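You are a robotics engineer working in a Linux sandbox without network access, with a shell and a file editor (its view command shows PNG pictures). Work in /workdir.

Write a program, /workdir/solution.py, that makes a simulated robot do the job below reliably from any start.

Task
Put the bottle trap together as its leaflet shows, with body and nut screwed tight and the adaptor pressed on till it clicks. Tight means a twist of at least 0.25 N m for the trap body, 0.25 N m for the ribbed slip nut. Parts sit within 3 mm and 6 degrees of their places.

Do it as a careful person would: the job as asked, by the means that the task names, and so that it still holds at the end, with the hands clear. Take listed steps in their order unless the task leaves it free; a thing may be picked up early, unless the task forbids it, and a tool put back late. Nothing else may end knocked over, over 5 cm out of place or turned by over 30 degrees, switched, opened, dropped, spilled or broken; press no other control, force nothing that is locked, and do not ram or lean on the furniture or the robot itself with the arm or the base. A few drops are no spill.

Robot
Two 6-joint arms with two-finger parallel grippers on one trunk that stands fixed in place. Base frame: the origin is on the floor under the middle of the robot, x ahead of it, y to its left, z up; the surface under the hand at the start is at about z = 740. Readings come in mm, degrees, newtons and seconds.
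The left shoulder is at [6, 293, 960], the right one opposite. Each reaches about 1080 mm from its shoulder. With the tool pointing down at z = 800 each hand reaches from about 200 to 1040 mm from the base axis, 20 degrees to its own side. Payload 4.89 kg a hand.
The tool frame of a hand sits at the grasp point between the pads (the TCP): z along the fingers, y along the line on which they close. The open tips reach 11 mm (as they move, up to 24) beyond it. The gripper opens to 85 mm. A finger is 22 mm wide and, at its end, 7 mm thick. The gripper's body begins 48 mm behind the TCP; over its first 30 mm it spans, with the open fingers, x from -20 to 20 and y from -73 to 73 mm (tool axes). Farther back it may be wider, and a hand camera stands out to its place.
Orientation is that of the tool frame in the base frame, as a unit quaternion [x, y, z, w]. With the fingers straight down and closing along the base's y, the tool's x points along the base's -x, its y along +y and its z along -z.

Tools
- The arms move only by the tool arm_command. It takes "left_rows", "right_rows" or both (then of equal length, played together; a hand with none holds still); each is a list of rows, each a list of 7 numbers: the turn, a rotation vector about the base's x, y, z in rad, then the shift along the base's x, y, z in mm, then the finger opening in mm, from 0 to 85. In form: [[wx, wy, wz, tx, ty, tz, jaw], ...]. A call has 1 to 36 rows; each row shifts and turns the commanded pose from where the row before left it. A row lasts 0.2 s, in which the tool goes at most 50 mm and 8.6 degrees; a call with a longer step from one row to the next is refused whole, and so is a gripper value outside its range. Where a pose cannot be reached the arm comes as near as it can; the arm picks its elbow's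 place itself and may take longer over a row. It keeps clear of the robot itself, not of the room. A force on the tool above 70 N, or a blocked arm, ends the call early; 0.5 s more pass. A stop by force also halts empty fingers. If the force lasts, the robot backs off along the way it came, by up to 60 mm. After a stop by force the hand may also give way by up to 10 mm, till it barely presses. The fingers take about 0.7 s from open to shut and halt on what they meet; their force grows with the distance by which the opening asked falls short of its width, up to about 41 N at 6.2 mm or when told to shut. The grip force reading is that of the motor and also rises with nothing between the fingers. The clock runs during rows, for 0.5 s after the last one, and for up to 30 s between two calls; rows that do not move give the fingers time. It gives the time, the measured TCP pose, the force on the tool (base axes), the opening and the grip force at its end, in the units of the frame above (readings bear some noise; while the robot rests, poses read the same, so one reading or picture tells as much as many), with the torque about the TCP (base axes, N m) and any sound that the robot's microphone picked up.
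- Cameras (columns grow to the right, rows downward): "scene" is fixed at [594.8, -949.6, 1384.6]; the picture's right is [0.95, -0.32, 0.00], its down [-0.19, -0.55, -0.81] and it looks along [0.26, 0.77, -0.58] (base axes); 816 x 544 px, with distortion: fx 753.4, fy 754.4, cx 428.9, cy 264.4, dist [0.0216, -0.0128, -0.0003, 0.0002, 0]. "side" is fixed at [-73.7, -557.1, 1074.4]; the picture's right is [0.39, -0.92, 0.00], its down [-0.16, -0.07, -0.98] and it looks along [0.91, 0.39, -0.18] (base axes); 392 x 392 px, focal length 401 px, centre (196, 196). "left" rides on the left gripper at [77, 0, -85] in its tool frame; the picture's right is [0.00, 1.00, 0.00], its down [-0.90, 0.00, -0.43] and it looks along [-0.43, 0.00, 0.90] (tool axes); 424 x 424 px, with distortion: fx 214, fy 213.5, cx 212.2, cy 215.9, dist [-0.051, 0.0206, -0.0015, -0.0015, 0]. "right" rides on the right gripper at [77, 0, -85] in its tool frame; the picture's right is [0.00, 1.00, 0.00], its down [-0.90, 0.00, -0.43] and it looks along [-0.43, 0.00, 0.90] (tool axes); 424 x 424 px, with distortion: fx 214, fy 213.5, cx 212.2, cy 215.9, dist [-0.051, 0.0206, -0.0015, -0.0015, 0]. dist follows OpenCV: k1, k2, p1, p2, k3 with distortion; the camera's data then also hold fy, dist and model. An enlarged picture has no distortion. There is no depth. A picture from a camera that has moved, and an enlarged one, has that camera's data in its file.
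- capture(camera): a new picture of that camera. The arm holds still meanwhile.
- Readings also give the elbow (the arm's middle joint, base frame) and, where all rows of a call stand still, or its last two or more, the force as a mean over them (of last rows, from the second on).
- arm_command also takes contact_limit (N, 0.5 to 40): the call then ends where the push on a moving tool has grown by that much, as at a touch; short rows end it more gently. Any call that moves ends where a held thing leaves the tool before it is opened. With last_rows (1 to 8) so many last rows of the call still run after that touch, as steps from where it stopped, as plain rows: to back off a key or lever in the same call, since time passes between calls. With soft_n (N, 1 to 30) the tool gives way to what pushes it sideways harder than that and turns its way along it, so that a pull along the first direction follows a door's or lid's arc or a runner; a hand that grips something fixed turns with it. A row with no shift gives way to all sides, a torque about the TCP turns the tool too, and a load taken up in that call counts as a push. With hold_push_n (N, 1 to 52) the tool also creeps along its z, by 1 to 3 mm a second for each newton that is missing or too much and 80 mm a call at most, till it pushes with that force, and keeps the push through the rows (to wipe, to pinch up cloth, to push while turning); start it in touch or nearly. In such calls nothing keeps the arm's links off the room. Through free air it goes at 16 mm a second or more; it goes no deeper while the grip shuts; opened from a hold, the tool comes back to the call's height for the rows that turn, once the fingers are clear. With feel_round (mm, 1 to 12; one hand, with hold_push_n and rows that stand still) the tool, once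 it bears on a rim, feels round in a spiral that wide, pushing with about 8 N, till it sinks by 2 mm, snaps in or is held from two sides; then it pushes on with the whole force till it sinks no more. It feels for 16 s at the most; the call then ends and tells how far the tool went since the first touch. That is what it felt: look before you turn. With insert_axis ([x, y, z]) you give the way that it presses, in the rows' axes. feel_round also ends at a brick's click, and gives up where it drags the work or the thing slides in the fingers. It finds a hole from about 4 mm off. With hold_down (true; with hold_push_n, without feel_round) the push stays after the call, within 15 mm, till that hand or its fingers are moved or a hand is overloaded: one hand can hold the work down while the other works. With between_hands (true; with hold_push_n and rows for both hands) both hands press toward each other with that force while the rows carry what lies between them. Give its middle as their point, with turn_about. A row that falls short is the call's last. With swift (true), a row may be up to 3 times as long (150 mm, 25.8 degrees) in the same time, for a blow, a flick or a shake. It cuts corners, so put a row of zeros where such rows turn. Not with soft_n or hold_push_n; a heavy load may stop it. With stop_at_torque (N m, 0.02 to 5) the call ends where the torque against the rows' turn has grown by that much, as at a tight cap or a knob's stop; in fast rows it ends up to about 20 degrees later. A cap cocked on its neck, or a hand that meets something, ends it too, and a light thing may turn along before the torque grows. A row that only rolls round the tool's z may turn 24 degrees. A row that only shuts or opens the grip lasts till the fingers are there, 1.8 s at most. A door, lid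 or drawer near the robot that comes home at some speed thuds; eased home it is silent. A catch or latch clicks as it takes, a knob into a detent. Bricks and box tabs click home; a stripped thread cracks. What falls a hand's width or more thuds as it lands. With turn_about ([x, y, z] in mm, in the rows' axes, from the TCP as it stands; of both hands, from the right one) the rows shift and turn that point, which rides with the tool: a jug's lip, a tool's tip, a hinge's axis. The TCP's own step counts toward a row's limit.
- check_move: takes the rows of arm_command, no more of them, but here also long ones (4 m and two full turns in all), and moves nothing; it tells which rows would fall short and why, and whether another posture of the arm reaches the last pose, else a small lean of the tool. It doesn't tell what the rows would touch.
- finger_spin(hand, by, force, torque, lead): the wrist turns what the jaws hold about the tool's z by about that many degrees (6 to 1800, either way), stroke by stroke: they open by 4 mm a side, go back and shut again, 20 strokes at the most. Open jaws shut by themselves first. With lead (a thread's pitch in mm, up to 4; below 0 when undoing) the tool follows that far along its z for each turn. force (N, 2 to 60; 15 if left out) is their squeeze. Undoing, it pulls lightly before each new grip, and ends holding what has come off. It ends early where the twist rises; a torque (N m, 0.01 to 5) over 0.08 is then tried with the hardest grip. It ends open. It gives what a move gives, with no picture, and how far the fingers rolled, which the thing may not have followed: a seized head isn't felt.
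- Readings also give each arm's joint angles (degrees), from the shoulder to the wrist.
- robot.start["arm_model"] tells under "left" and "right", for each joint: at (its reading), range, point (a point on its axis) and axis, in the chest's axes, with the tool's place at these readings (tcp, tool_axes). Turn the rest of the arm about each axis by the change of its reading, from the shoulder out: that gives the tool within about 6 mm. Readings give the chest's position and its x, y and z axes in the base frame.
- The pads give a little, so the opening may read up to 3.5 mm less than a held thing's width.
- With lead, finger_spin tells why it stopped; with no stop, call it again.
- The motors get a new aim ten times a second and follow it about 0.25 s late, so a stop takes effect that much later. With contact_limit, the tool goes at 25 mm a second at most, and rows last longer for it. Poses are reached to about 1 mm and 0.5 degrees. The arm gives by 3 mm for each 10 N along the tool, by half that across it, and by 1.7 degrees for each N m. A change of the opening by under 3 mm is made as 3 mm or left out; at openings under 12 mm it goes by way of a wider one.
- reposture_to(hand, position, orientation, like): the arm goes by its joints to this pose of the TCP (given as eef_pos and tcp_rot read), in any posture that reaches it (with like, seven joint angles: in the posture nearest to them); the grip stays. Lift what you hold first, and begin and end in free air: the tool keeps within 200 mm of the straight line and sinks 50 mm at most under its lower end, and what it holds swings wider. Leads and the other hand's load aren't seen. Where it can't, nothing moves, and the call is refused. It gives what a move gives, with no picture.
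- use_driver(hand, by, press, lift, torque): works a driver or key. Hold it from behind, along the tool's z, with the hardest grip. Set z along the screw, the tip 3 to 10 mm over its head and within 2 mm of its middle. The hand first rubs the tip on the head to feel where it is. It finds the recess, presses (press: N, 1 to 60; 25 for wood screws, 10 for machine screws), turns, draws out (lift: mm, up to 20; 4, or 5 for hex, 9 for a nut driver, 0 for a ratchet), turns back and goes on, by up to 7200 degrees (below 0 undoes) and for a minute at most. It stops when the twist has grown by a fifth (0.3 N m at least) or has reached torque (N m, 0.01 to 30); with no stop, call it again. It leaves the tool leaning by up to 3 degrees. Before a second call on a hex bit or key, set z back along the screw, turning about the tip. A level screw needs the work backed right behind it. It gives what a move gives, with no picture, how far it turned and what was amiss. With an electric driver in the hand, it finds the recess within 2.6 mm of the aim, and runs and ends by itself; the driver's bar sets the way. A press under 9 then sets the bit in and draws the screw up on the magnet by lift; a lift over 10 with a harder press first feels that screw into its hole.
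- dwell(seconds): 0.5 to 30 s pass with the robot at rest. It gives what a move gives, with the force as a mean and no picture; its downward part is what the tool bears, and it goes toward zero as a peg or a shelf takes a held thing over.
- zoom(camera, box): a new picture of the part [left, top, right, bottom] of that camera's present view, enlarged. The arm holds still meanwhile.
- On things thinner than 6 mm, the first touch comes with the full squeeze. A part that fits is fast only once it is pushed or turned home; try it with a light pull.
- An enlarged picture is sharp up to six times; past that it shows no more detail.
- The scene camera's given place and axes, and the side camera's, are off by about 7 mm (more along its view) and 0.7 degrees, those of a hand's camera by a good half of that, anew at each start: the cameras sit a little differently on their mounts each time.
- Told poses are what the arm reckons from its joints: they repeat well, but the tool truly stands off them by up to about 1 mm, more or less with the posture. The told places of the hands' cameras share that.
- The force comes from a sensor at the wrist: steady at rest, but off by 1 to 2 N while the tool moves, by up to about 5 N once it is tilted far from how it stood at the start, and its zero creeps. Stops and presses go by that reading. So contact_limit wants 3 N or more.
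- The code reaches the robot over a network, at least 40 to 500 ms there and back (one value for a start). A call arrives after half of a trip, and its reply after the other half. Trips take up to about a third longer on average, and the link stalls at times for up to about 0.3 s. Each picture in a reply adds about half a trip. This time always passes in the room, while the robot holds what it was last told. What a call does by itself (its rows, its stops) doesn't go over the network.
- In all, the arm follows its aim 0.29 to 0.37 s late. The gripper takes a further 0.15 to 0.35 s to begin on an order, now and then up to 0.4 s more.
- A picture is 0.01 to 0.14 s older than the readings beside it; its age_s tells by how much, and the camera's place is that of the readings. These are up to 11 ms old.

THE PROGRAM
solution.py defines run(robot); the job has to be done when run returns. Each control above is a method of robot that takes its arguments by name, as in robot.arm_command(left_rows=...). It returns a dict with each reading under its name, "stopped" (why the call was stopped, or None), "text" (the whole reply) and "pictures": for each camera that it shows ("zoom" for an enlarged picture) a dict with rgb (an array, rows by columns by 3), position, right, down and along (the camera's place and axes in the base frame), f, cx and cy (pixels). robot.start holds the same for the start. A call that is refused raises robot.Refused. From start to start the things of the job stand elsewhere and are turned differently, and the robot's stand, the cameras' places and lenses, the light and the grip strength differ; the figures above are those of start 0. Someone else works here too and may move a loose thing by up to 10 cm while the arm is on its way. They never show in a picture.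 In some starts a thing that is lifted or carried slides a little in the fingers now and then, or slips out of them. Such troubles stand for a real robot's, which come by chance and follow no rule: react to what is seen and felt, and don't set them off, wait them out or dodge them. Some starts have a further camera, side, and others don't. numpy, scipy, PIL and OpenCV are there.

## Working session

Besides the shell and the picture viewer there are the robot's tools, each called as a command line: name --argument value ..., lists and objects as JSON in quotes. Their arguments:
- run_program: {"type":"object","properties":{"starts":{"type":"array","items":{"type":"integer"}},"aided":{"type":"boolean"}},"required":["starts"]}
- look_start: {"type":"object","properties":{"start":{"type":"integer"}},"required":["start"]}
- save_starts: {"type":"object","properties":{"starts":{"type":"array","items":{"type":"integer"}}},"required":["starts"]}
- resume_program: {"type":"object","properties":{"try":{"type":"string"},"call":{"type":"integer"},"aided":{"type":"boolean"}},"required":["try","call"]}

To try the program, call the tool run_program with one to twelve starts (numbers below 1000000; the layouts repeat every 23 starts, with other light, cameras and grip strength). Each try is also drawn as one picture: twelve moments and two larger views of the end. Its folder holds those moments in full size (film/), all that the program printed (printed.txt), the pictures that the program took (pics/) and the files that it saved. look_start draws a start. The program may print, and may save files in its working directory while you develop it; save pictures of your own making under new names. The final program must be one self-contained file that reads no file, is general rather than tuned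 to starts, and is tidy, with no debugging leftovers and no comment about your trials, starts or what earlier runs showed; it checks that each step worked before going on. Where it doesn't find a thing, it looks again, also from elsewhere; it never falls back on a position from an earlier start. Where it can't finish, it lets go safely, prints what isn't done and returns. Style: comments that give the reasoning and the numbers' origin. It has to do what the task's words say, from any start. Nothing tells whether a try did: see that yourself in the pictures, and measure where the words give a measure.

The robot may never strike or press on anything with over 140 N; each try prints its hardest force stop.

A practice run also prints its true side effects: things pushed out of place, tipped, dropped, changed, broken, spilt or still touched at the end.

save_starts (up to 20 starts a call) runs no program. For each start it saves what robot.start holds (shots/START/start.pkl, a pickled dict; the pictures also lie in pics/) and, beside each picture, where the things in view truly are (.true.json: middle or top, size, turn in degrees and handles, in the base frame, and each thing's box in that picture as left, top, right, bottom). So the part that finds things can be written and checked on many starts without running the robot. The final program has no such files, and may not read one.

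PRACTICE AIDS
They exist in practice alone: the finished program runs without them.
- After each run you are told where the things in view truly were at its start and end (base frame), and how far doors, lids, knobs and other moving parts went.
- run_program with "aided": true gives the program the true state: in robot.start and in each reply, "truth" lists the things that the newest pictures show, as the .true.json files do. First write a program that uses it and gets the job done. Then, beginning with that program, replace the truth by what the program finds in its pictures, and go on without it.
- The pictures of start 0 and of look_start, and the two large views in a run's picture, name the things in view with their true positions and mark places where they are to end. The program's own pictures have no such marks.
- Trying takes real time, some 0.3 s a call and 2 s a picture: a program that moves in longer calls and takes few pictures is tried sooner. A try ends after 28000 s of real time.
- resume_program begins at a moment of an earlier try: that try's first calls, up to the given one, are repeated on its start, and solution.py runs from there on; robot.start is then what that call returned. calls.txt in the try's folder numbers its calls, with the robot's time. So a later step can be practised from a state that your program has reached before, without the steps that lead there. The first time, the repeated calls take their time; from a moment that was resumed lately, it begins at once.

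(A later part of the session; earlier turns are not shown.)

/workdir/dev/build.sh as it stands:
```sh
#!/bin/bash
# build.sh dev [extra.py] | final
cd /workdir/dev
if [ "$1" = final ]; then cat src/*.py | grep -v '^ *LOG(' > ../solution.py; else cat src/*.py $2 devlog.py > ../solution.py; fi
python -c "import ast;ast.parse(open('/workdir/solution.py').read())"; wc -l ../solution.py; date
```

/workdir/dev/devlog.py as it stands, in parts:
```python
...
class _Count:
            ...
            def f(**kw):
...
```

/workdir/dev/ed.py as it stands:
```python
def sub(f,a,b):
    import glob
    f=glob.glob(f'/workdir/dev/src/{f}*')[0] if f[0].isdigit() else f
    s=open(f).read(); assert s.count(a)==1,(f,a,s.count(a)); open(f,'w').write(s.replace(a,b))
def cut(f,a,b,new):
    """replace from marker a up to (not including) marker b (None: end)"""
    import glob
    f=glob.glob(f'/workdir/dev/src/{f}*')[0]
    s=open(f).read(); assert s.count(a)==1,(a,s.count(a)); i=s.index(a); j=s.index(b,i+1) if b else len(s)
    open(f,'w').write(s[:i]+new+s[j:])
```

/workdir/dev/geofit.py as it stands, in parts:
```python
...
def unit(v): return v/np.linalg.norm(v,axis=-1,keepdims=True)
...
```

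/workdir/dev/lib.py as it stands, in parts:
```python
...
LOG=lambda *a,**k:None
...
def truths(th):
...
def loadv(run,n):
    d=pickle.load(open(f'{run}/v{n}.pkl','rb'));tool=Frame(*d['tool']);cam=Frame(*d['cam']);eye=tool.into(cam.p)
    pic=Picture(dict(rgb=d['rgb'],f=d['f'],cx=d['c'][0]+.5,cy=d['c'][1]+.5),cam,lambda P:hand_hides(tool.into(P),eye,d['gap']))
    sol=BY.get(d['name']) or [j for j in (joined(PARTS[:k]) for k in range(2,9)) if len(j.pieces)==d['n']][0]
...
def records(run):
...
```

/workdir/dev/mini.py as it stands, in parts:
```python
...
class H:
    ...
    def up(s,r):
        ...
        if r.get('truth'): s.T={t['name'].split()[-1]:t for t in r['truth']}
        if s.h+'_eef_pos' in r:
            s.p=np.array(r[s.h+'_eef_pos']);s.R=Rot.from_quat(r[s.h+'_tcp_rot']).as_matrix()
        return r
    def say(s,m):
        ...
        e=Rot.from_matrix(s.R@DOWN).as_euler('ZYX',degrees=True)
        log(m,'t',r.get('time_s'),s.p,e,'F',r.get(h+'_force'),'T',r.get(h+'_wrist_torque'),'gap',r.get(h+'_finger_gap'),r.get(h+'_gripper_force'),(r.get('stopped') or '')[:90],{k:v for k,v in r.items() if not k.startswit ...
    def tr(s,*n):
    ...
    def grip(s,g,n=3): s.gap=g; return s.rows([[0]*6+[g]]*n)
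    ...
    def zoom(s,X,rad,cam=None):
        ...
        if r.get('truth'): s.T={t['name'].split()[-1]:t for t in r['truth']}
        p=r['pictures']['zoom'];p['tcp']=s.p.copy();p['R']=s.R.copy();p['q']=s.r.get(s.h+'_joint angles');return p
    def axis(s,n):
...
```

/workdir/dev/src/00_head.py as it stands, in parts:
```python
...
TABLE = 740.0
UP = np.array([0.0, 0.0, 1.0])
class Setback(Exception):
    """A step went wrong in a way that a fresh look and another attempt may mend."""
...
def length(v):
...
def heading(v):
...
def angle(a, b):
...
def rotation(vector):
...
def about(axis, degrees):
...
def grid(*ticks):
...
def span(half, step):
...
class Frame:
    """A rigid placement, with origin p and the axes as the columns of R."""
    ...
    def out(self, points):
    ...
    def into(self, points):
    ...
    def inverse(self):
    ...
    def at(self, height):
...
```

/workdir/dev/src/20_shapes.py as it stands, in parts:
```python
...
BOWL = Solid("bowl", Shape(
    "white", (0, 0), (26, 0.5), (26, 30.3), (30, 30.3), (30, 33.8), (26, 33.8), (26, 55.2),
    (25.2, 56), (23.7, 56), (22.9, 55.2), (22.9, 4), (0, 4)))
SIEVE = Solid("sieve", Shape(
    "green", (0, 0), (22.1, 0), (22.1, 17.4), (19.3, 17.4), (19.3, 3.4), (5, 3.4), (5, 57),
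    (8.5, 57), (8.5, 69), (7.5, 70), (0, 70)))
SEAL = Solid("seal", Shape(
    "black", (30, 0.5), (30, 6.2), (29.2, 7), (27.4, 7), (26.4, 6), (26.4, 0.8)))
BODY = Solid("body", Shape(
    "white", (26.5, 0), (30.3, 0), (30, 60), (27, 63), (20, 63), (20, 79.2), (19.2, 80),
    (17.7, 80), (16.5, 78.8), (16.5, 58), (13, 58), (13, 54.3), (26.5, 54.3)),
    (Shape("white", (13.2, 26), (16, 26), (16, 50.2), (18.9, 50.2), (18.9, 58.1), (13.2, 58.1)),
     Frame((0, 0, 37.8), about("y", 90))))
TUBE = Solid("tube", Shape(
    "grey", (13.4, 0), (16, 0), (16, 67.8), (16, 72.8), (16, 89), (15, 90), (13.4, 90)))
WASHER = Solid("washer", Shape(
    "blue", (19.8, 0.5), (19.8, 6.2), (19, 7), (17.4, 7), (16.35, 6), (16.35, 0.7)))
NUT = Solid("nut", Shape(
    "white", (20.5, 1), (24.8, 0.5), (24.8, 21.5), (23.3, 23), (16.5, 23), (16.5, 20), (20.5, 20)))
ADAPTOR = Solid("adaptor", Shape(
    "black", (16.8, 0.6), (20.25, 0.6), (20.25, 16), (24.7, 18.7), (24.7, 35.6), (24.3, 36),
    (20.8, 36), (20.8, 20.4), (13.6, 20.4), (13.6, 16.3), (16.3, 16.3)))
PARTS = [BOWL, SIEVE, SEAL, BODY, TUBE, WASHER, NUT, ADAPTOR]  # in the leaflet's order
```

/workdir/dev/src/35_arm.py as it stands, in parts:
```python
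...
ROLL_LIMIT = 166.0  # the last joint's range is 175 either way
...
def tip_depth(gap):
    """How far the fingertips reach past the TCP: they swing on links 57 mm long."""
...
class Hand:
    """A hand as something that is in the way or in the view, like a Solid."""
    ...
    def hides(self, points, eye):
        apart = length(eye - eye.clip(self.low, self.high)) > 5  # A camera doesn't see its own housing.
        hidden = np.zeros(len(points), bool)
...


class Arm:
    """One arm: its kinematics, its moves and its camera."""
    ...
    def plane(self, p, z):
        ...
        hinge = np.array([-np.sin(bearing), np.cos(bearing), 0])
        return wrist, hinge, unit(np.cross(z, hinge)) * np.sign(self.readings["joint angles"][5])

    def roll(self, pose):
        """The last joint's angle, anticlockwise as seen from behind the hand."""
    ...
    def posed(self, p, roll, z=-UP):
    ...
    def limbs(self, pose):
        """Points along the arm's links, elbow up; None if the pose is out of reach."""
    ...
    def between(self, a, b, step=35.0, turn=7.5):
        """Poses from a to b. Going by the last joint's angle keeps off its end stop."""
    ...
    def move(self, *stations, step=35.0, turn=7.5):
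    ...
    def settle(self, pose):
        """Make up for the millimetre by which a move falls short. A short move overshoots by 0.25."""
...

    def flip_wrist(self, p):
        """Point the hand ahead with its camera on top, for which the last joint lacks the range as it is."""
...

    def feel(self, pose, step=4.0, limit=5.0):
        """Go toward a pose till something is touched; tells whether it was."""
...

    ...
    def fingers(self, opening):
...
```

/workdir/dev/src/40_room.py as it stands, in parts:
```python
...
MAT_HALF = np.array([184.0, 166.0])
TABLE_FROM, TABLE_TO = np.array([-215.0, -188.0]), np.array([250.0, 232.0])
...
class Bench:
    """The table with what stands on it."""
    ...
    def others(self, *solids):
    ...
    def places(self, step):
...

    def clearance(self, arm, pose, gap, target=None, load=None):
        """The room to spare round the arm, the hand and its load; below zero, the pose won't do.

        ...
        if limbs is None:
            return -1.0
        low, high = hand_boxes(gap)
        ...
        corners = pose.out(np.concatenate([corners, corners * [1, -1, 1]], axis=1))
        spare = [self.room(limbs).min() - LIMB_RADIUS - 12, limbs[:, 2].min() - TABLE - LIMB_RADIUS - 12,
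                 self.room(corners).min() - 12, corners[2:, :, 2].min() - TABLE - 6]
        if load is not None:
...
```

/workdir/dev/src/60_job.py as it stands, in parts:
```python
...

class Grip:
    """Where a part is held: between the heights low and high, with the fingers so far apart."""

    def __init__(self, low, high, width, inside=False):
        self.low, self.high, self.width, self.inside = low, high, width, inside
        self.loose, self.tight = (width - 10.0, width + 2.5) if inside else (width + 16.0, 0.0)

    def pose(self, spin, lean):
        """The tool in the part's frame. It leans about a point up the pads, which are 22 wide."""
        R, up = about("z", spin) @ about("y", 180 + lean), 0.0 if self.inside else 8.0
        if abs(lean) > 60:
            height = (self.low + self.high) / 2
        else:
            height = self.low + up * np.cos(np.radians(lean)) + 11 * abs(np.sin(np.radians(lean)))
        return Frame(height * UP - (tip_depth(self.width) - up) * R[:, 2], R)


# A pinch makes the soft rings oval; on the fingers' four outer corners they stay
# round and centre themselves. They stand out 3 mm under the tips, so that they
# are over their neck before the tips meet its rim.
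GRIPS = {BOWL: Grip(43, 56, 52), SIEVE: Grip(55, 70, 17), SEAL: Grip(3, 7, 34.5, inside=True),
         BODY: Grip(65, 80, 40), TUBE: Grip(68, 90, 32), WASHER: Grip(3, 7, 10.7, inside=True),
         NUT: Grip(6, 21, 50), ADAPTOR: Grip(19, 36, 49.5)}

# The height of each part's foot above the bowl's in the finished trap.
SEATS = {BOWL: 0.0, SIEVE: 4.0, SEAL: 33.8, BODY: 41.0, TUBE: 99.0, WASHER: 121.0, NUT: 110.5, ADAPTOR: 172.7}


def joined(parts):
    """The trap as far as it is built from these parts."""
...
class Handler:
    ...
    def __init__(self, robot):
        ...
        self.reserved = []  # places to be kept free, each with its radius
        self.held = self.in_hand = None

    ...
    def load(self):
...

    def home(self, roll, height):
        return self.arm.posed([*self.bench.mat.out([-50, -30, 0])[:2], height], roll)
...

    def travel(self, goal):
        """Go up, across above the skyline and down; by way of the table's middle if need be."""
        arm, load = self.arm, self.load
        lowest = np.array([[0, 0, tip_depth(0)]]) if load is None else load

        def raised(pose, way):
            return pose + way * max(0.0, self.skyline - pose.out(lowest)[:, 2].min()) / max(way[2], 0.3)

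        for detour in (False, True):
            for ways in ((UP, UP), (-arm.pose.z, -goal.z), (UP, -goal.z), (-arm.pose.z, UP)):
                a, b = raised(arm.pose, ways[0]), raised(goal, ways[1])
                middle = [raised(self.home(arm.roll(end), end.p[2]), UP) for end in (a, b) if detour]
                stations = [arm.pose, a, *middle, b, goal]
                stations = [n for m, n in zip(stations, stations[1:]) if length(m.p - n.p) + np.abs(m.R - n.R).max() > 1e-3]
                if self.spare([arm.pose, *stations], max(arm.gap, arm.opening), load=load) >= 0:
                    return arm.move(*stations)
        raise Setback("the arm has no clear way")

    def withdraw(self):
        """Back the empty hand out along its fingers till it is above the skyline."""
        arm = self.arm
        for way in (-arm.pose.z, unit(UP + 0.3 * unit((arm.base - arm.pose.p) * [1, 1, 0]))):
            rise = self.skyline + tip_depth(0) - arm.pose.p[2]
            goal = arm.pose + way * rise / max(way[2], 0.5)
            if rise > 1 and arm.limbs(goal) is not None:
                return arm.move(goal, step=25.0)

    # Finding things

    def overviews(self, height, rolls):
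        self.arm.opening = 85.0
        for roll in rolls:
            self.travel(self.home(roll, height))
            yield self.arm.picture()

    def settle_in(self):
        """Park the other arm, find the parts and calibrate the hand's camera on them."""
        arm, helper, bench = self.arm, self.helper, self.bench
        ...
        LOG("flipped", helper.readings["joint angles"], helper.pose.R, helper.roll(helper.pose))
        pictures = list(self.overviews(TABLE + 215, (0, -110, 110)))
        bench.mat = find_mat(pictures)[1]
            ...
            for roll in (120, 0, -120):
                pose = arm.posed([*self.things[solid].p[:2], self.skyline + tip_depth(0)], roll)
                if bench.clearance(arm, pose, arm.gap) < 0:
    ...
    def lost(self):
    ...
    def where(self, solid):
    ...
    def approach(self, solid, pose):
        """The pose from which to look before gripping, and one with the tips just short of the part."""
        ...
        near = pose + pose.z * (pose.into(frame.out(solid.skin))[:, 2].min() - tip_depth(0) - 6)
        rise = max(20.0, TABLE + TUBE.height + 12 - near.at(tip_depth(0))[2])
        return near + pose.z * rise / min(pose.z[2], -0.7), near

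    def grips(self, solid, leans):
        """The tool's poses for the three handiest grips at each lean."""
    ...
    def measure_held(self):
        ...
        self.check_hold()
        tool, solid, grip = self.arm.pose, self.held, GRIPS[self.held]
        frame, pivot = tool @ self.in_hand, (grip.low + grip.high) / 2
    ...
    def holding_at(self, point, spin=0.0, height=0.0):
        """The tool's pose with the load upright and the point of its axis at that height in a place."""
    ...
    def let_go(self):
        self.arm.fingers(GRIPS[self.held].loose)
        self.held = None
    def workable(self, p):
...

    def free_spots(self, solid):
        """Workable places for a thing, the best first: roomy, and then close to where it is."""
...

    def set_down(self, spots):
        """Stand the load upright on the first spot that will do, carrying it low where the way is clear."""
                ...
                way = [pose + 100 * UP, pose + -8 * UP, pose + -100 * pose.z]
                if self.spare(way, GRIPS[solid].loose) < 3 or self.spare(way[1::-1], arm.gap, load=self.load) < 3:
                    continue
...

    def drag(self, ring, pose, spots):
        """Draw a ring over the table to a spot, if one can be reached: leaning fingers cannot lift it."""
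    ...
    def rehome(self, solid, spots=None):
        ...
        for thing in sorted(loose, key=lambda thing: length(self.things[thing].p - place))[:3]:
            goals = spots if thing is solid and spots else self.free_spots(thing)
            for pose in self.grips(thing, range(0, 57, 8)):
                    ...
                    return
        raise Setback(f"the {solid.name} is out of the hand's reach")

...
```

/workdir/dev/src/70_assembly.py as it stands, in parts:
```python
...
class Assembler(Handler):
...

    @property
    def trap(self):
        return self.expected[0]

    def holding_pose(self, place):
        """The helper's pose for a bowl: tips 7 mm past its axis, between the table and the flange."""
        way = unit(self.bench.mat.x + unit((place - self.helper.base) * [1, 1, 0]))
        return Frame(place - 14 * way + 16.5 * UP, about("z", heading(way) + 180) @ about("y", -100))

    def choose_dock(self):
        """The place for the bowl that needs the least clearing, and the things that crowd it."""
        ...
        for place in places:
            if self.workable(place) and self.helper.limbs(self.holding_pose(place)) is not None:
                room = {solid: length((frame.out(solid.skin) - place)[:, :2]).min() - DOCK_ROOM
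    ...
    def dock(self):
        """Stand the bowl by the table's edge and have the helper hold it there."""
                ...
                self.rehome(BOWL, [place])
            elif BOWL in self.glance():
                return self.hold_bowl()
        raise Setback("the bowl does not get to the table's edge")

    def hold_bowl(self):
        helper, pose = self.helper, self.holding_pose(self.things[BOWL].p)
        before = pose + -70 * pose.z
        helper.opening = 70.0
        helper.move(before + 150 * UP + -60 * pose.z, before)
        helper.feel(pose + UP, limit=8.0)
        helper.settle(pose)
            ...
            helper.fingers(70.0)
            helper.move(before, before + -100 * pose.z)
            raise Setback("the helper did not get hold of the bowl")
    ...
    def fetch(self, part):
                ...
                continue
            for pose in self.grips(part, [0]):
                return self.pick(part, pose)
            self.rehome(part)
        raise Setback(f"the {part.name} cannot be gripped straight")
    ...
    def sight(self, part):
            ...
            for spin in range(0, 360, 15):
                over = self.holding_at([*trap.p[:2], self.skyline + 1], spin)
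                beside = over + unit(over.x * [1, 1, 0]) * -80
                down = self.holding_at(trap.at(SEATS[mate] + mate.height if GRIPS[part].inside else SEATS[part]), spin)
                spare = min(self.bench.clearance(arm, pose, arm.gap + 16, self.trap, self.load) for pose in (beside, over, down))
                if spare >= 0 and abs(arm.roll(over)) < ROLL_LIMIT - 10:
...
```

```bash
cd /workdir/dev && python - <<'E'
from ed import *
sub('35','''        apart = length(eye - eye.clip(self.low, self.high)) > 5  # A camera doesn't see its own housing.''','''        apart = length(eye - eye.clip(self.low, self.high)) > 18  # A camera doesn't see its own housing.''')
sub('lib.py',"hand_hides(tool.into(P),eye,d['gap'])","Hand(d['gap']).hides(tool.into(P),eye)")
E
cat > t_plan.py <<'E'
"""kinematic dry run of the planner: t_plan.py [seed] [starts...]"""
from lib import *
import lib
seed=int(sys.argv[1]) if len(sys.argv)>1 else 0
class Sim:
    def __init__(s,d):
        s.start=d;s.P={a:Frame(d[a+'_eef_pos'],Rotation.from_quat(d[a+'_tcp_rot']).as_matrix()) for a in('left','right')};s.q={a:90 for a in s.P};s.g={a:85 for a in s.P};s.t=0
    def rep(s):
        r=dict(stopped=None,text='')
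        for a,p in s.P.items(): r.update({a+'_eef_pos':p.p,a+'_tcp_rot':Rotation.from_matrix(p.R).as_quat(),a+'_finger_gap':s.g[a],a+'_force':[0,0,0],a+'_wrist_torque':[0,0,0],a+'_joint angles':[0,0,0,0,0,s.q[a],0]})
        return r
    def arm_command(s,**k):
        for a in s.P:
            for r in k.get(a+'_rows',[]):
                assert length(r[:3])<np.radians(8.6) or length(r[:2])<1e-6
                s.P[a]=Frame(s.P[a].p+r[3:6],rotation(r[:3])@s.P[a].R);s.t+=.2
                s.g[a]=r[6] if r[6]>0 else (52 if a==s.j.helper.side else s.w)
        s.t+=.8;return s.rep()
    def reposture_to(s,hand,position,orientation,like):
        s.P[hand]=Frame(position,Rotation.from_quat(orientation).as_matrix());s.q[hand]=-90;return s.rep()
class Dry(Assembler):
    def glance(s): return list(s.things)
    def measure_held(s): pass
    def reach_for(s,solid,pose):
        s.robot.w=GRIPS[solid].width
        if angle(pose.z,-UP)>1 or s.moving: o.append('%s%d'%(solid.name,round(angle(pose.z,-UP))))
        super().reach_for(solid,pose)
    moving=False
    def rehome(s,*a):
        s.moving=True
        try: super().rehome(*a)
        finally: s.moving=False
    def travel(s,g):
        if s.moving and s.held: o.append('^')
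        super().travel(g)
    def measure_trap(s,p,mate): return s.things[s.trap].at(SEATS[mate]+mate.height)
    def inspect(s,p): s.withdraw();return True
    def screw(s,p): s.let_go()
    click=screw
Arm.picture=lambda *a:None
for st in map(int,sys.argv[2:]) if len(sys.argv)>2 else range(23):
    d,th=load(st);T=truths(th);r=Sim(d);j=r.j=Dry(r);j.things.update(T);t=time.time();o=[]
    rng=np.random.default_rng([seed,st])
    for _ in range(200 if seed else 0):
        p=PARTS[rng.integers(8)];f=j.things[p]+np.r_[rng.normal(size=2)*40,0]
        if (abs(j.bench.mat.into(f.p)[:2])<MAT_HALF).all() and length(f.p[:2])<1060 and all(length(f.p-g.p)>p.reach+q.reach+10 for q,g in j.bench.others(p)):
            j.things[p]=f
            if rng.random()<.3: break
    try:
        j.helper.flip_wrist([560,j.helper.base[1],1100]);j.travel(j.home(0,950));j.dock();o.append('dock%+d'%j.bench.mat.into(j.things[BOWL].p)[1])
        for part in PARTS[1:]: j.add(part)
    except Setback as e: o.append('!!!!!! '+str(e))
    print(st,j.arm.side[0],*o,'| %.0fs cpu %.0f'%(r.t,time.time()-t),flush=True)
E
python t_plan.py
```

```text
0 r bowl0 ^ dock-134 !!!!!! the trap has been moved | 43s cpu 1
1 r bowl0 dock+18 sieve8 !!!!!! the trap has been moved | 57s cpu 1
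2 r sieve0 ^ bowl0 dock+8 body24 !!!!!! the trap has been moved | 182s cpu 4
3 r body0 bowl0 dock-53 !!!!!! the trap has been moved | 59s cpu 1
4 r bowl0 dock-135 !!!!!! the arm has no clear way | 31s cpu 0
5 r bowl0 ^ dock-108 sieve16 body8 !!!!!! the arm has no clear way | 149s cpu 4
6 r bowl0 ^ dock+89 sieve16 washer0 body0 body0 body0 body0 !!!!!! the seal cannot be gripped straight | 142s cpu 33
7 r bowl0 dock+125 !!!!!! the trap has been moved | 40s cpu 1
8 r tube0 bowl0 ^ dock-108 !!!!!! the trap has been moved | 60s cpu 1
9 l bowl0 dock-135 sieve16 seal16 !!!!!! the trap has been moved | 175s cpu 6
10 r seal0 bowl0 dock-36 !!!!!! the trap has been moved | 156s cpu 4
11 r bowl0 ^ dock-108 seal16 !!!!!! the trap has been moved | 161s cpu 4
12 r bowl0 ^ dock-45 tube16 !!!!!! the trap has been moved | 162s cpu 4
13 l seal0 bowl16 dock+72 sieve24 !!!!!! the trap has been moved | 72s cpu 2
14 l adaptor0 bowl0 ^ dock-63 seal8 washer32 nut32 !!!!!! the trap has been moved | 205s cpu 6
15 r nut8 bowl0 ^ dock+71 !!!!!! the trap has been moved | 61s cpu 1
16 l bowl8 dock+63 washer0 washer0 washer0 washer0 washer0 !!!!!! the seal cannot be gripped straight | 98s cpu 26
17 l bowl0 ^ dock-27 sieve16 seal16 body8 ^ !!!!!! the trap has been moved | 190s cpu 5
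18 r bowl0 dock+0 tube16 !!!!!! the trap has been moved | 159s cpu 4
19 r bowl0 dock+36 sieve24 !!!!!! the trap has been moved | 58s cpu 1
20 r adaptor0 bowl0 dock-135 !!!!!! the trap has been moved | 59s cpu 1
21 r bowl0 dock-116 body8 !!!!!! the trap has been moved | 159s cpu 4
22 r bowl0 dock+72 !!!!!! the trap has been moved | 41s cpu 1
```

```bash
cd /workdir/dev && cat > /tmp/dbg.py <<'E'
import sys;sys.path.insert(0,'.');sys.argv=['',0,sys.argv[1]]
exec(open('t_plan.py').read())
arm=j.arm;part=j.held;print(part and part.name,arm.pose.p,arm.gap,j.skyline,j.in_hand.p,j.in_hand.R,arm.roll(arm.pose))
if part:
  trap=j.things[j.trap];mate=MATES[part]
  for spin in range(0,360,60):
    over = j.holding_at([*trap.p[:2], j.skyline + 1], spin);beside = over + unit(over.x * [1, 1, 0]) * -80
    down = j.holding_at(trap.at(SEATS[mate] + mate.height if GRIPS[part].inside else SEATS[part]), spin)
    print([round(float(j.bench.clearance(arm, pose, arm.gap + 16, j.trap, j.load)),1) for pose in (beside, over, down)],arm.roll(over))
E
python /tmp/dbg.py 0; python /tmp/dbg.py 10;python /tmp/dbg.py 4
```

```text
0 r bowl0 ^ dock-134 !!!!!! the trap has been moved | 43s cpu 1
sieve [ 733.   -166.    827.89] 17 844.0 [ 0.    0.   79.89] [[-0.97 -0.26 -0.  ]
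 [-0.26  0.97 -0.  ]
 [ 0.    0.   -1.  ]] -6.941384173407607
[63.1, 47.3, -2.0] 0.08092745694665768
[45.0, 47.2, -0.6] 60.080927456946654
[-3.1, 49.0, -1.2] 120.08092745694667
[-1.0, -1.0, -1.0] -179.91907254305335
[74.2, 47.7, -0.6] -119.91907254305337
[84.8, 49.3, -0.2] -59.91907254305333
10 r seal0 bowl0 dock-36 !!!!!! the trap has been moved | 156s cpu 4
nut [ 788.   -172.    775.39] 50 943.0 [ 0.    0.   27.39] [[-0.71  0.71 -0.  ]
 [ 0.71  0.71  0.  ]
 [ 0.   -0.   -1.  ]] -16.783561190158956
[97.4, 86.4, -4.0] -12.969104228505131
[95.8, 85.8, -4.0] 47.03089577149487
[64.7, 85.0, -4.0] 107.03089577149485
[69.9, 86.4, -4.0] 167.03089577149487
[97.4, 85.8, -4.0] -132.96910422850516
[97.7, 84.5, -4.0] -72.96910422850513
4 r bowl0 dock-135 !!!!!! the arm has no clear way | 31s cpu 0
None [ 636.94 -187.86  868.78] 68.0 844.0 [ 0.  0. 64.] [[ 0.71  0.71 -0.  ]
 [ 0.71 -0.71 -0.  ]
 [-0.   -0.   -1.  ]] -3.469132093148386
```

```bash
cd /workdir/dev && python - <<'E'
from ed import *
cut('60','class Grip','# The height of each part','''class Grip:
    """How a part is held: between the heights low and high, with the fingers width apart, off its axis by offset."""

    def __init__(self, low, high, width, offset=0.0, inside=False):
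        self.low, self.high, self.width, self.offset, self.inside = low, high, width, offset, inside
        self.loose = width + (-10.0 if inside else 11.0 if offset else 16.0)
        self.tight = width + 2.5 if inside else 0.0

    def pose(self, spin, lean):
        """The tool in the part's frame. It leans about a point up the pads, which are 22 wide."""
        R, up = about("z", spin) @ about("y", 180 + lean), min(8.0, (self.high - self.low) / 2)
        cos, sin = np.cos(np.radians(lean)), np.sin(np.radians(lean))
        height = self.low + up * cos + 11 * abs(sin)
        # A ring is so low that only the lower corners of leaning fingers get at it.
        corner = -np.clip(30 * sin, -8, 8) * unit(R[:, 0] * [1, 1, 0]) * bool(self.offset)
        return Frame(height * UP + self.offset * R[:, 1] - corner - (tip_depth(self.width) - up) * R[:, 2], R)


# On the four outer corners of the fingers the soft rings stay round and centre
# themselves. They stand out 3 mm under the tips, so that they are over their
# neck before the tips meet its rim. The nut is held high, to keep the palm off the tube.
GRIPS = {BOWL: Grip(43, 56, 52), SIEVE: Grip(55, 70, 17), SEAL: Grip(3, 7, 34.5, inside=True),
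         BODY: Grip(65, 80, 39), TUBE: Grip(68, 90, 32), WASHER: Grip(3, 7, 10.7, inside=True),
         NUT: Grip(13.5, 22, 49), ADAPTOR: Grip(19, 36, 49)}
# A pinch of its wall makes a ring oval, but will do to move it, also with the hand leaning.
PINCHES = {SEAL: Grip(1.5, 7, 5.5, offset=27), WASHER: Grip(1.5, 7, 6, offset=15.5)}

''')
cut('60','    def grips','    def measure_held','''    def best_pose(self, solid, grip, leans):
        """The handiest pose of the tool for a grip, at the first of the leans that allows any."""
        arm, frame = self.arm, self.where(solid)
        for lean in leans:
            options = []
            for spin, signed in grid(range(0, 360, 15), sorted({lean, -lean})):
                pose = frame @ grip.pose(spin, signed)
                spare = self.bench.clearance(arm, pose, grip.loose, solid) if pose.z[2] < -0.45 else -1
                if spare >= 0 and abs(arm.roll(pose)) < ROLL_LIMIT - 6:
                    spare = min(spare, self.spare([pose, self.approach(solid, pose)[0]], grip.loose, solid))
                    if spare >= 0:
                        options.append((abs(arm.roll(pose) - arm.roll(arm.pose)) / 20 - min(spare, 20), pose))
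            if options:
                return min(options, key=lambda option: option[0])[1]
        return None

    def pick(self, solid, grip, pose):
        """Lift a thing, after a look from close by whether all is still where it was."""
        arm, planned = self.arm, self.things[solid]
        arm.opening = grip.loose
        self.travel(self.approach(solid, pose)[0])
        if solid not in self.glance() or self.lost():
            if self.things.get(solid) is planned:
                del self.things[solid]
            raise Setback("something has been moved")
        pose += (self.things[solid].at(grip.low) - planned.at(grip.low)) * [1, 1, 0]
        if self.spare([arm.pose, pose], grip.loose, solid) < -2:
            raise Setback(f"the way to the {solid.name} is not clear")
        arm.move(self.approach(solid, pose)[1], step=25.0)
        if arm.feel(pose) and length(arm.pose.p - pose.p) > 2:
            del self.things[solid]
            raise Setback(f"the fingers met something on their way to the {solid.name}")
        arm.settle(pose)
        arm.fingers(grip.tight)
        LOG("picked", solid.name, pose.into(arm.pose.p), "lean", angle(pose.z, -UP), "roll", arm.roll(pose), S=arm)
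        self.held, self.grip, self.in_hand = solid, grip, arm.pose.inverse() @ self.things.pop(solid)
        self.check_hold()
        arm.move(arm.pose + 8 * UP, step=4.0)

    def check_hold(self):
        if abs(self.arm.gap - self.grip.width) > 3.5:
            raise Setback(f"the {self.held.name} is not between the fingers as it should be")

''')
sub('60','self.arm.pose, self.held, GRIPS[self.held]','self.arm.pose, self.held, self.grip')
sub('60','self.arm.fingers(GRIPS[self.held].loose)','self.arm.fingers(self.grip.loose)')
sub('60','GRIPS[solid].loose) < 3','self.grip.loose) < 3')
cut('60','    def drag','    def rehome','')
cut('60','            goals = spots if','        raise Setback(f"the {solid.name} is out of','''            grip = PINCHES.get(thing, GRIPS[thing])
            pose = self.best_pose(thing, grip, range(0, 57, 8))
            if pose:
                self.pick(thing, grip, pose)
                return self.set_down(spots if spots and thing is solid else self.free_spots())
''')
sub('60','self.held = self.in_hand = None','self.held = self.grip = self.in_hand = None')
cut('60','    def free_spots','    def set_down','''    def free_spots(self):
        """Workable places for the load, the best first: roomy, and then close to where it is."""
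        spots = np.array([p for p in self.bench.places(20.0) if self.workable(p)])
        taken = [(frame.at(solid.height / 2), solid.reach) for solid, frame in self.things.items()] + self.reserved
        room = np.min([length((spots - p)[:, :2]) - reach for p, reach in taken], axis=0) - self.held.reach
        order = np.argsort(length(spots - self.arm.pose.p) / 10 - room.clip(None, 45))
        return spots[order[room[order] > 8]]

''')
sub('70','''            for pose in self.grips(part, [0]):
                return self.pick(part, pose)
''','''            pose = self.best_pose(part, GRIPS[part], [0])
            if pose:
                return self.pick(part, GRIPS[part], pose)
''')
sub('70','''min(self.bench.clearance(arm, pose, arm.gap + 16, self.trap, self.load) for pose in (beside, over, down))''','''min(self.bench.clearance(arm, beside, arm.gap, load=self.load),
                            self.bench.clearance(arm, over, arm.gap), self.bench.clearance(arm, down, arm.gap + 16, self.trap))''')
sub('70','''            elif BOWL in self.glance():
                return self.hold_bowl()
''','''            else:
                self.travel(self.arm.posed(place + 210 * UP, self.arm.roll(self.arm.pose)))
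                if BOWL in self.glance():
                    return self.hold_bowl()
''')
sub('t_plan.py','''    def reach_for(s,solid,pose):
        s.robot.w=GRIPS[solid].width''','''    def pick(s,solid,grip,pose):
        s.robot.w=grip.width''')
sub('t_plan.py','super().reach_for(solid,pose)','super().pick(solid,grip,pose)')
E
python - <<'E'
from lib import *
for l in(0,16,40,-40):
    p=PINCHES[WASHER].pose(0,l);print(p.out([[11,0,24.2],[-11,0,24.2]]).ravel())
E
python t_plan.py
```

```text
[-11.    15.5    2.27  11.    15.5    2.27]
[-19.12  15.5    8.3    2.03  15.5    2.24]
[-17.7   15.5   16.23  -0.85  15.5    2.09]
[ 0.85 15.5   2.09 17.7  15.5  16.23]
0 r bowl0 ^ dock-134 tube24 | 204s cpu 4
1 r bowl0 dock+18 sieve8 seal0 ^ !!!!!! the arm has no clear way | 171s cpu 4
2 r sieve0 ^ bowl0 dock+8 body24 | 219s cpu 4
3 r body0 bowl0 dock-53 | 201s cpu 4
4 r bowl0 dock-135 !!!!!! the arm has no clear way | 33s cpu 0
5 r bowl0 ^ dock-108 sieve16 body8 !!!!!! the arm has no clear way | 151s cpu 3
6 r bowl0 ^ dock+89 sieve16 seal0 ^ | 222s cpu 4
7 r bowl0 dock+125 | 182s cpu 3
8 r tube0 bowl0 ^ dock-108 body8 ^ !!!!!! the arm has no clear way | 103s cpu 2
9 l bowl0 dock-135 sieve16 seal16 ^ | 219s cpu 5
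10 r seal0 ^ bowl0 dock-36 | 203s cpu 4
11 r bowl0 ^ dock-108 seal0 !!!!!! the arm has no clear way | 57s cpu 1
12 r bowl0 ^ dock-45 tube16 | 200s cpu 4
13 l seal0 ^ bowl16 dock+71 sieve24 !!!!!! the arm has no clear way | 127s cpu 3
14 l adaptor0 bowl0 ^ dock-63 seal0 washer32 nut32 | 257s cpu 5
15 r nut8 bowl0 ^ dock+71 seal0 body32 | 239s cpu 4
16 l bowl8 dock+63 seal24 ^ | 210s cpu 3
17 l bowl0 ^ dock-27 sieve16 seal16 body8 ^ | 234s cpu 6
18 r bowl0 dock+0 tube16 | 199s cpu 4
19 r bowl0 dock+36 sieve24 body8 | 215s cpu 4
20 r adaptor0 bowl0 dock-135 seal16 body8 !!!!!! the arm has no clear way | 170s cpu 4
21 r bowl0 dock-116 body8 | 197s cpu 4
22 r bowl0 dock+72 tube16 !!!!!! the arm has no clear way | 155s cpu 4
```

```bash
cd /workdir/dev && python - <<'E'
from ed import *
sub('60','corner = -np.clip(30 * sin, -8, 8) * unit(R[:, 0] * [1, 1, 0]) * bool(self.offset)','corner = 11 * sin * unit(R[:, 0] * [1, 1, 0]) if self.offset else 0.0')
sub('60','R[:, 1] - corner -','R[:, 1] + corner -')
E
cat > /tmp/dbg.py <<'E'
import sys;sys.path.insert(0,'.');sys.argv=['',sys.argv[2] if len(sys.argv)>2 else 0,sys.argv[1]]
exec(open('t_plan.py').read().replace("        super().travel(g)","        global G;G=g;super().travel(g)"))
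arm=j.arm;m=j.bench.mat;print(j.held and j.held.name,len(j.built),m.into(arm.pose.p),arm.roll(arm.pose),angle(arm.pose.z,-UP),'->',m.into(G.p),arm.roll(G),angle(G.z,-UP),arm.gap,arm.opening,j.skyline)
print([j.bench.clearance(arm,p,max(arm.gap,arm.opening),load=j.load) for p in (arm.pose,arm.pose+25*UP,G,G+60*UP)])
E
for s in 1 4 5 8 11 13 20 22; do python /tmp/dbg.py $s | tail -2; done
```

```text
None 6 [-155.     18.    227.78] -0.10829155554049692 1.0509345859991272e-14 -> [-119.5   120.92  126.78] -32.66419059231806 7.016709298534876e-15 0.6999999999999993 65.0 943.0
[np.float64(23.419949120613488), np.float64(45.683650055332194), np.float64(28.31644251314922), -1.0]
None 1 [-155. -135.  210.] -3.469132093148386 7.017436636088746e-15 -> [-49.5  127.28 126.78] -2.759565735706257 7.0167092985348775e-15 68.0 33.0 844.0
[np.float64(68.08998202713565), np.float64(91.01754949005172), np.float64(24.840618941605072), -1.0]
None 5 [-155.   -108.    227.78] 1.1223925012745068 6.9712857496799864e-15 -> [-24.02 160.83 126.78] -57.81663882460453 7.016709298534876e-15 48.0 0.6999999999999993 943.0
[np.float64(15.822956644403561), np.float64(39.42578569435082), np.float64(-3.2908978383876786), np.float64(-3.2908978383876786)]
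body 3 [83.53 70.19 97.44] -17.860793259383826 7.999999999980877 -> [ 182.86 -128.38  109.44] -24.13642625612361 7.999999999980877 39 0.0 844.0
[np.float64(47.0197553480441), -1.0, np.float64(29.458447627052784), np.float64(60.476163398822735)]
None 2 [-155.   -108.    128.78] -13.34694865169867 0.0 -> [-90.77 159.38 126.78] 133.95885624131787 7.016709298534876e-15 33.0 16.5 844.0
[np.float64(28.286074003200483), np.float64(42.76760112952214), np.float64(-2.2507997674560727), np.float64(-2.2507997674560727)]
body 3 [-164.22  -83.76   96.13] 141.15536151367354 7.82246256762523e-15 -> [-233.53   87.26  193.13] 142.93006008592326 7.822462567625232e-15 39 0.0 844.0
[np.float64(10.501018587762115), np.float64(17.88791712216165), np.float64(6.368842939146976), np.float64(16.509374832403182)]
None 5 [-155.   -135.    227.78] -4.944482418661128 7.120079033324312e-15 -> [ 46.67 144.25 126.78] -30.925160483977628 7.0167092985348775e-15 48.0 0.6999999999999993 943.0
[np.float64(15.914131713932022), np.float64(39.36782186754577), np.float64(12.092535358188002), -1.0]
None 6 [-155.     72.    227.78] -2.88938915560229 6.588963047610822e-15 -> [ 77.81  82.09 126.78] -0.21128454331531196 7.016709298534876e-15 0.6999999999999993 65.0 943.0
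[np.float64(23.426426926207554), np.float64(45.68722539025782), np.float64(70.94763462676235), np.float64(70.94763462676235)]
```

```bash
cd /workdir/dev && python - <<'E'
from ed import *
cut('60','''    @property
    def skyline''','    def home','''    @property
    def trap(self):
        return self.expected[0]

    @property
    def headroom(self):
        return max(SKYLINE, TABLE + self.trap.height + 14)

''')
sub('70','''    @property
    def trap(self):
        return self.expected[0]

''','')
sub('60','''def joined''','''# A height clear of all loose things, wherever somebody may have put them meanwhile.
SKYLINE = TABLE + TUBE.height + 14


def joined''')
sub('60','''172.7}


# A''','''172.7}

# A''')
cut('60','    def travel','    # Finding things','''    def travel(self, goal):
        """Go up, across above the skyline and down; over the trap or by the table's middle if need be."""
        arm, load = self.arm, self.load
        gap = arm.gap if self.held else arm.opening
        lowest = load if self.held else np.array([[0, 0, tip_depth(0)]])

        def raised(pose, height, way=UP):
            return pose + way * max(0.0, height - pose.out(lowest)[:, 2].min()) / max(way[2], 0.3)

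        def exit_from(pose):
            inward = unit((self.home(0, 0).p - pose.p) * [1, 1, 0])
            exits = [raised(pose, SKYLINE, way) for way in (UP, -pose.z, UP + 0.5 * inward, UP + 1.2 * inward)]
            return next((end for end in exits if self.spare([pose, end], gap, load=load) >= 0), pose)

        a, b, high = exit_from(arm.pose), exit_from(goal), max(self.headroom, TABLE + 160)
        line = arm.between(a, b, 15.0)
        hops = [raised(pose, high) for pose in (line[len(line) // 2], a, b)]
        middles = [raised(self.home(arm.roll(end), end.p[2]), high) for end in (a, b)]
        for detour in ([], *([pose] for pose in hops + middles), hops[1:], middles, [hops[1], *middles],
                       [*middles, hops[2]], [hops[1], *middles, hops[2]]):
            stations = [arm.pose, a, *detour, b, goal]
            stations = [n for m, n in zip(stations, stations[1:]) if length(m.p - n.p) + np.abs(m.R - n.R).max() > 1e-3]
            if self.spare([arm.pose, *stations], gap, load=load) >= -1.5:
                return arm.move(*stations)
        raise Setback("the arm has no clear way")

    def withdraw(self):
        """Back the empty hand out along its fingers till it is above what it has let go."""
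        arm = self.arm
        over_trap = self.trap in self.things and length((arm.pose.p - self.things[self.trap].p)[:2]) < 50
        rise = (self.headroom if over_trap else SKYLINE) + tip_depth(0) - arm.pose.p[2]
        for way in (-arm.pose.z, unit(UP + 0.3 * unit((arm.base - arm.pose.p) * [1, 1, 0]))):
            goal = arm.pose + way * rise / max(way[2], 0.5)
            if rise > 1 and arm.limbs(goal) is not None:
                return arm.move(goal, step=25.0)

''')
sub('60','self.skyline + tip_depth(0)], roll)','SKYLINE + tip_depth(0)], roll)')
sub('60','TABLE + TUBE.height + 12 - near','SKYLINE - near')
sub('40','            return -1.0','            return -np.inf')
import re
s=open('src/70_assembly.py').read().replace('self.skyline','self.headroom');open('src/70_assembly.py','w').write(s)
E
python t_plan.py | grep '!!'; (python t_plan.py 1 | grep '!!' & python t_plan.py 2 | grep '!!'; wait) ; ./build.sh dev
```

```text
2 r sieve0 bowl0 dock+54 body24 nut0 nut0 nut0 nut0 nut0 !!!!!! the washer cannot be gripped straight | 226s cpu 6
1458 ../solution.py
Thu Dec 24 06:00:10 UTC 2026
```

run_program --starts '[7]' --aided true

```text
start 7: the program crashed; ended at 4 s after 1 calls; force stops 0; side effects: none; picture: runs/019_start7/film.png
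truly, at the start (base frame, mm): trap bowl middle [788.0, -66.0, 768.0], turned 166.0 degrees; scrap sieve middle [847.0, -204.0, 775.0], turned 75.0 degrees; bowl seal middle [626.0, -213.0, 743.0], turned 145.0 degrees; inlet tube middle [776.0, -400.0, 785.0], turned 139.0 degrees; tube washer middle [679.0, -322.0, 743.0], turned -162.0 degrees; trap body middle [917.0, -316.0, 780.0], turned 22.0 degrees; ribbed slip nut middle [778.0, -292.0, 752.0], turned -51.0 degrees; waste adaptor middle [754.0, -172.0, 758.0], turned 72.0 degrees; wooden linen tray middle [573.0, -530.0, 751.0], turned -135.0 degrees; hand towel middle [374.0, -633.0, 760.0], its own corners [[469.0, -671.0, 741.0], [438.0, -579.0, 741.0], [219.0, -633.0, 741.0], [390.0, -614.0, 768.0]], 24% lying open
truly, at the end (base frame, mm): trap bowl middle [788.0, -66.0, 768.0], turned 166.0 degrees; scrap sieve middle [847.0, -204.0, 775.0], turned 75.0 degrees; bowl seal middle [626.0, -213.0, 743.0], turned 145.0 degrees; inlet tube middle [776.0, -400.0, 785.0], turned 139.0 degrees; tube washer middle [679.0, -322.0, 743.0], turned -162.0 degrees; trap body middle [917.0, -316.0, 780.0], turned 22.0 degrees; ribbed slip nut middle [778.0, -292.0, 752.0], turned -51.0 degrees; waste adaptor middle [754.0, -172.0, 758.0], turned 72.0 degrees; wooden linen tray middle [573.0, -530.0, 751.0], turned -135.0 degrees; hand towel middle [374.0, -633.0, 760.0], its own corners [[469.0, -671.0, 741.0], [438.0, -579.0, 741.0], [219.0, -633.0, 741.0], [390.0, -614.0, 768.0]], 24% lying open
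Traceback (most recent call last):
  File "solution.py", line 1456, in run
    try: _run(_Count(robot))
         ~~~~^^^^^^^^^^^^^^^
  File "solution.py", line 1398, in run
    Assembler(robot).build()
    ~~~~~~~~~~~~~~~~~~~~~~^^
  File "solution.py", line 1372, in build
    self.settle_in()
    ~~~~~~~~~~~~~~^^
  File "solution.py", line 962, in settle_in
    helper.move(helper.pose + UP * (high - helper.pose.p[2]), helper.posed([450, helper.base[1], high], 0))
    ~~~~~~~~~~~^^^^^^^^^^^^^^^^^^^^^^^^^^^^^^^^^^^^^^^^^^^^^^^^^^^^^^^^^^^^^^^^^^^^^^^^^^^^^^^^^^^^^^^^^^^^
  File "solution.py", line 605, in move
    raise Setback(stopped)
<run_path>.Setback: stopped in row 9 (left hand): the arm was blocked; the commanded pose is now the measured one
```

```bash
cd /workdir; R=$(ls -d runs/*|tail -1); grep -v "^ rim\|^ trap" $R/log.txt | cut -c1-700
```

```text
CRASH Traceback (most recent call last): File "solution.py", line 1456, in run try: _run(_Count(robot)) ~~~~^^^^^^^^^^^^^^^ File "solution.py", line 1398, in run Assembler(robot).build() ~~~~~~~~~~~~~~~~~~~~~~^^ File "solution.py", line 1372, in build self.settle_in() ~~~~~~~~~~~~~~^^ File "solution.py", line 962, in settle_in helper.move(helper.pose + UP * (high - helper.pose.p[2]), helper.posed([450, helper.base[1], high], 0)) ~~~~~~~~~~~^^^^^^^^^^^^^^^^^^^^^^^^^^^^^^^^^^^^^^^^^^^^^^^^^^^^^^^^^^^^^^^^^^^^^^^^^^^^^^^^^^^^^^^^^^^^ File "solution.py", line 605, in move raise Setback(stopped) <run_path>.Setback: stopped in row 9 (left hand): the arm was blocked; the commanded pose is now the m
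```

```bash
cd /workdir/dev && python - <<'E'
from lib import *
r=records('../runs/019_start7')
print(r[0][2]['left_eef_pos'],r[0][2]['left_joint angles']);print(r[1][2]['text'])
E
ls ../runs/019_start7/film | tail -3; python mont.py m1.png 2 700 $(ls ../runs/019_start7/film/*.png | tail -2)
```

```text
[461.4, 110.5, 1004.4] [22.3, 2.9, 0.0, 107.7, 110.7, 90.0, 22.3]
time_s: 3.7
left_eef_pos: [454.9, 259.8, 1100.4]
left_tcp_rot: [-0.067, 0.998, -0.004, 0.001]
left_force: [0.2, 0.4, -0.1]
left_wrist_torque: [-0.05, 0.02, 0.01]
left_finger_gap: 85.2
left_gripper_force: 0.1
left_joint angles: [3.4, -11.9, 0.0, 106.8, 95.2, 89.5, 11.1]
left_elbow: [-28.0, 417.9, 1376.0]
right_eef_pos: [462.7, -424.7, 1068.4]
right_tcp_rot: [0.0, 1.0, 0.0, 0.0]
right_force: [0.0, 0.1, 0.1]
right_wrist_torque: [-0.03, -0.01, -0.01]
right_finger_gap: 85.2
right_gripper_force: 0.0
right_joint angles: [-20.1, -14.7, 0.0, 113.6, 98.9, 90.0, -20.1]
right_elbow: [-38.9, -377.0, 1371.2]
left joints allow a turn about the tool's z of: [180.0, -160.0]
the left forearm leant on something, up to 32 N
chest position: [-0.2, 0.1, 959.9]
chest axes: [[1.0, 0.0001, 0.0], [-0.0001, 1.0, 0.0], [0.0, 0.0, 1.0]]
stops so far: 1
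stopped in row 9 (left hand): the arm was blocked; the commanded pose is now the measured one
09_4s.png
10_4s.png
11_4s.png
```

View /workdir/dev/m1.png

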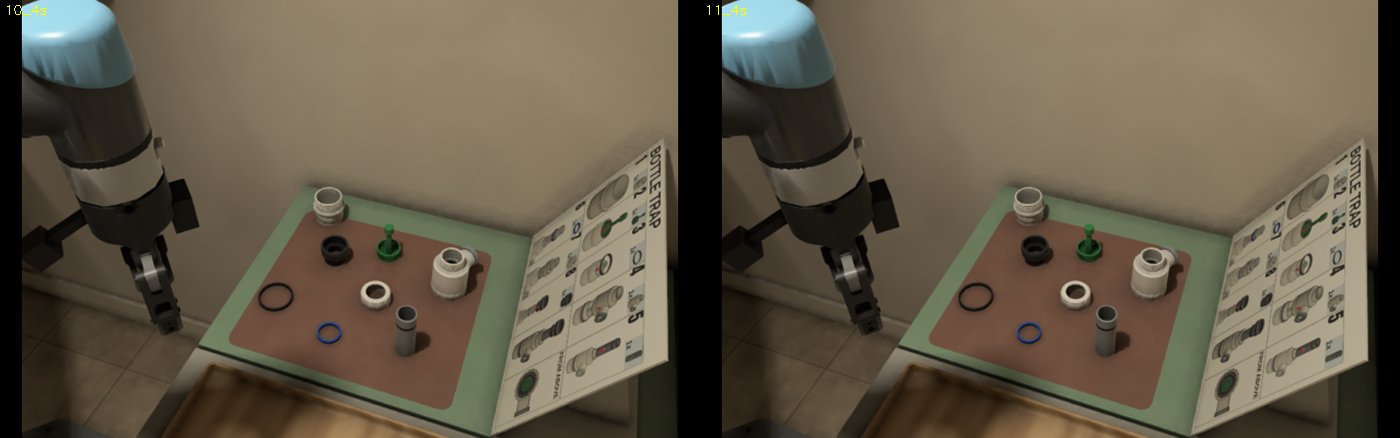

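```bash
cd /workdir/dev && python - <<'E'
from ed import *
cut('35','    def flip_wrist','    def feel','')
sub('35',' * np.sign(self.readings["joint angles"][5])','')
cut('60','        helper.move(helper.pose + UP','        pictures = list','''        helper.move(helper.pose + UP * (high - helper.pose.p[2]), helper.posed([330, 0.36 * helper.base[1], high], 0))
''')
sub('40','''    def clearance''','''    def off_table(self, points):
        """How far points are above the table or beyond its near edge."""
        local = self.mat.into(points)
        return np.maximum(local[..., 2], TABLE_FROM[0] - 12 - local[..., 0])

    def clearance''')
sub('40','''limbs[:, 2].min() - TABLE - LIMB''','''self.off_table(limbs).min() - LIMB''')
sub('40','''corners[2:, :, 2].min() - TABLE - 6]''','''self.off_table(corners[2:]).min() - 6]''')
cut('70','    def holding_pose','    def choose_dock','''    def helper_way(self, place):
        """The helper's stations to a bowl: its tips end 7 mm past the axis, between the table and the flange."""
        helper, room, options = self.helper, Bench(self.bench.mat), []
        for turn in span(20, 10.0):
            R = self.bench.mat.R @ about("z", turn) @ about("y", 100)
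            pose = Frame(place + 14 * (UP - R[:, 2]), R)
            way = [pose + (150 * UP - 120 * pose.z), pose + -70 * pose.z, pose]
            poses = helper.between(helper.pose, way[0]) + [way[1], pose + 10 * UP]
            spare = min(room.clearance(helper, pose, 85.0) for pose in poses[:-1])
            if min(spare, room.clearance(helper, poses[-1], 70.0)) >= 0:
                options.append((abs(turn) / 2 - min(spare, 15), way))
        return min(options, key=lambda option: option[0], default=(0, None))[1]

''')
sub('70','self.helper.limbs(self.holding_pose(place)) is not None','self.helper_way(place)')
sub('70','''        helper, pose = self.helper, self.holding_pose(self.things[BOWL].p)
        before = pose + -70 * pose.z
        helper.opening = 70.0
        helper.move(before + 150 * UP + -60 * pose.z, before)
''','''        helper, (above, before, pose) = self.helper, way
        helper.opening = 70.0
        helper.move(above, before)
''')
sub('70','def hold_bowl(self)','def hold_bowl(self, way)')
sub('70','helper.move(before, before + -100 * pose.z)','helper.move(before, above)')
sub('70','''                if BOWL in self.glance():
                    return self.hold_bowl()
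''','''                way = BOWL in self.glance() and self.helper_way(self.things[BOWL].p)
                if way:
                    return self.hold_bowl(way)
''')
sub('t_plan.py','j.helper.flip_wrist([560,j.helper.base[1],1100])','j.helper.move(j.helper.posed([330,.36*j.helper.base[1],1100],0))')
sub('t_plan.py',"o.append('dock%+d'%j.bench.mat.into(j.things[BOWL].p)[1])","o.append('dock%+d/%d r%d t%d'%(j.bench.mat.into(j.things[BOWL].p)[1],heading(j.helper.pose.z@j.bench.mat.R),j.helper.roll(j.helper.pose),j.bench.off_table(j.helper.limbs(j.helper.pose)).min()))")
E
python t_plan.py; ./build.sh dev
```

```text
0 r bowl0 ^ dock-134/0 r0 t180 tube24 | 201s cpu 6
1 r bowl0 dock+18/0 r-4 t180 sieve8 seal0 ^ | 215s cpu 6
2 r sieve0 ^ bowl0 dock+8/0 r-4 t180 body24 | 218s cpu 7
3 r body0 bowl0 dock-53/0 r-1 t180 | 198s cpu 6
4 r bowl0 dock-135/0 r-1 t180 sieve8 washer8 | 210s cpu 7
5 r bowl0 ^ dock-108/0 r0 t180 sieve16 body8 | 215s cpu 6
6 r nut0 ^ bowl0 dock+0/0 r-2 t180 sieve16 ^ seal0 ^ | 239s cpu 8
7 r adaptor0 ^ bowl0 dock+54/0 r-3 t180 | 203s cpu 7
8 r tube0 bowl0 ^ dock-108/0 r-2 t180 body8 ^ adaptor8 | 232s cpu 7
9 l bowl0 dock-135/0 r-24 t77 sieve16 seal16 ^ | 219s cpu 7
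10 r seal0 ^ bowl0 dock-35/0 r-1 t180 | 202s cpu 6
11 r bowl0 ^ dock-108/0 r0 t180 seal0 | 202s cpu 6
12 r bowl0 ^ dock-45/0 r-3 t180 tube16 | 198s cpu 6
13 l body0 ^ bowl16 ^ dock-44/0 r-21 t80 sieve24 | 223s cpu 9
14 l adaptor0 bowl0 ^ dock-63/0 r-30 t73 seal0 washer32 nut32 | 251s cpu 10
15 r nut8 bowl0 ^ dock+71/0 r-6 t179 seal0 body32 | 242s cpu 7
16 l adaptor0 bowl8 ^ dock-98/0 r-18 t84 seal24 | 222s cpu 9
17 l bowl0 ^ dock-27/0 r-22 t79 sieve16 seal16 body8 ^ | 235s cpu 8
18 r bowl0 dock+0/0 r-3 t180 tube16 | 196s cpu 6
19 r bowl0 dock+36/0 r-2 t180 sieve24 body8 | 213s cpu 6
20 r adaptor0 bowl0 dock-135/0 r0 t180 body8 | 214s cpu 7
21 r bowl0 dock-116/0 r0 t180 body8 | 195s cpu 6
22 r bowl0 dock+63/0 r-4 t180 tube16 adaptor8 | 217s cpu 6
1462 ../solution.py
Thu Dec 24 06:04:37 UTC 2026
```

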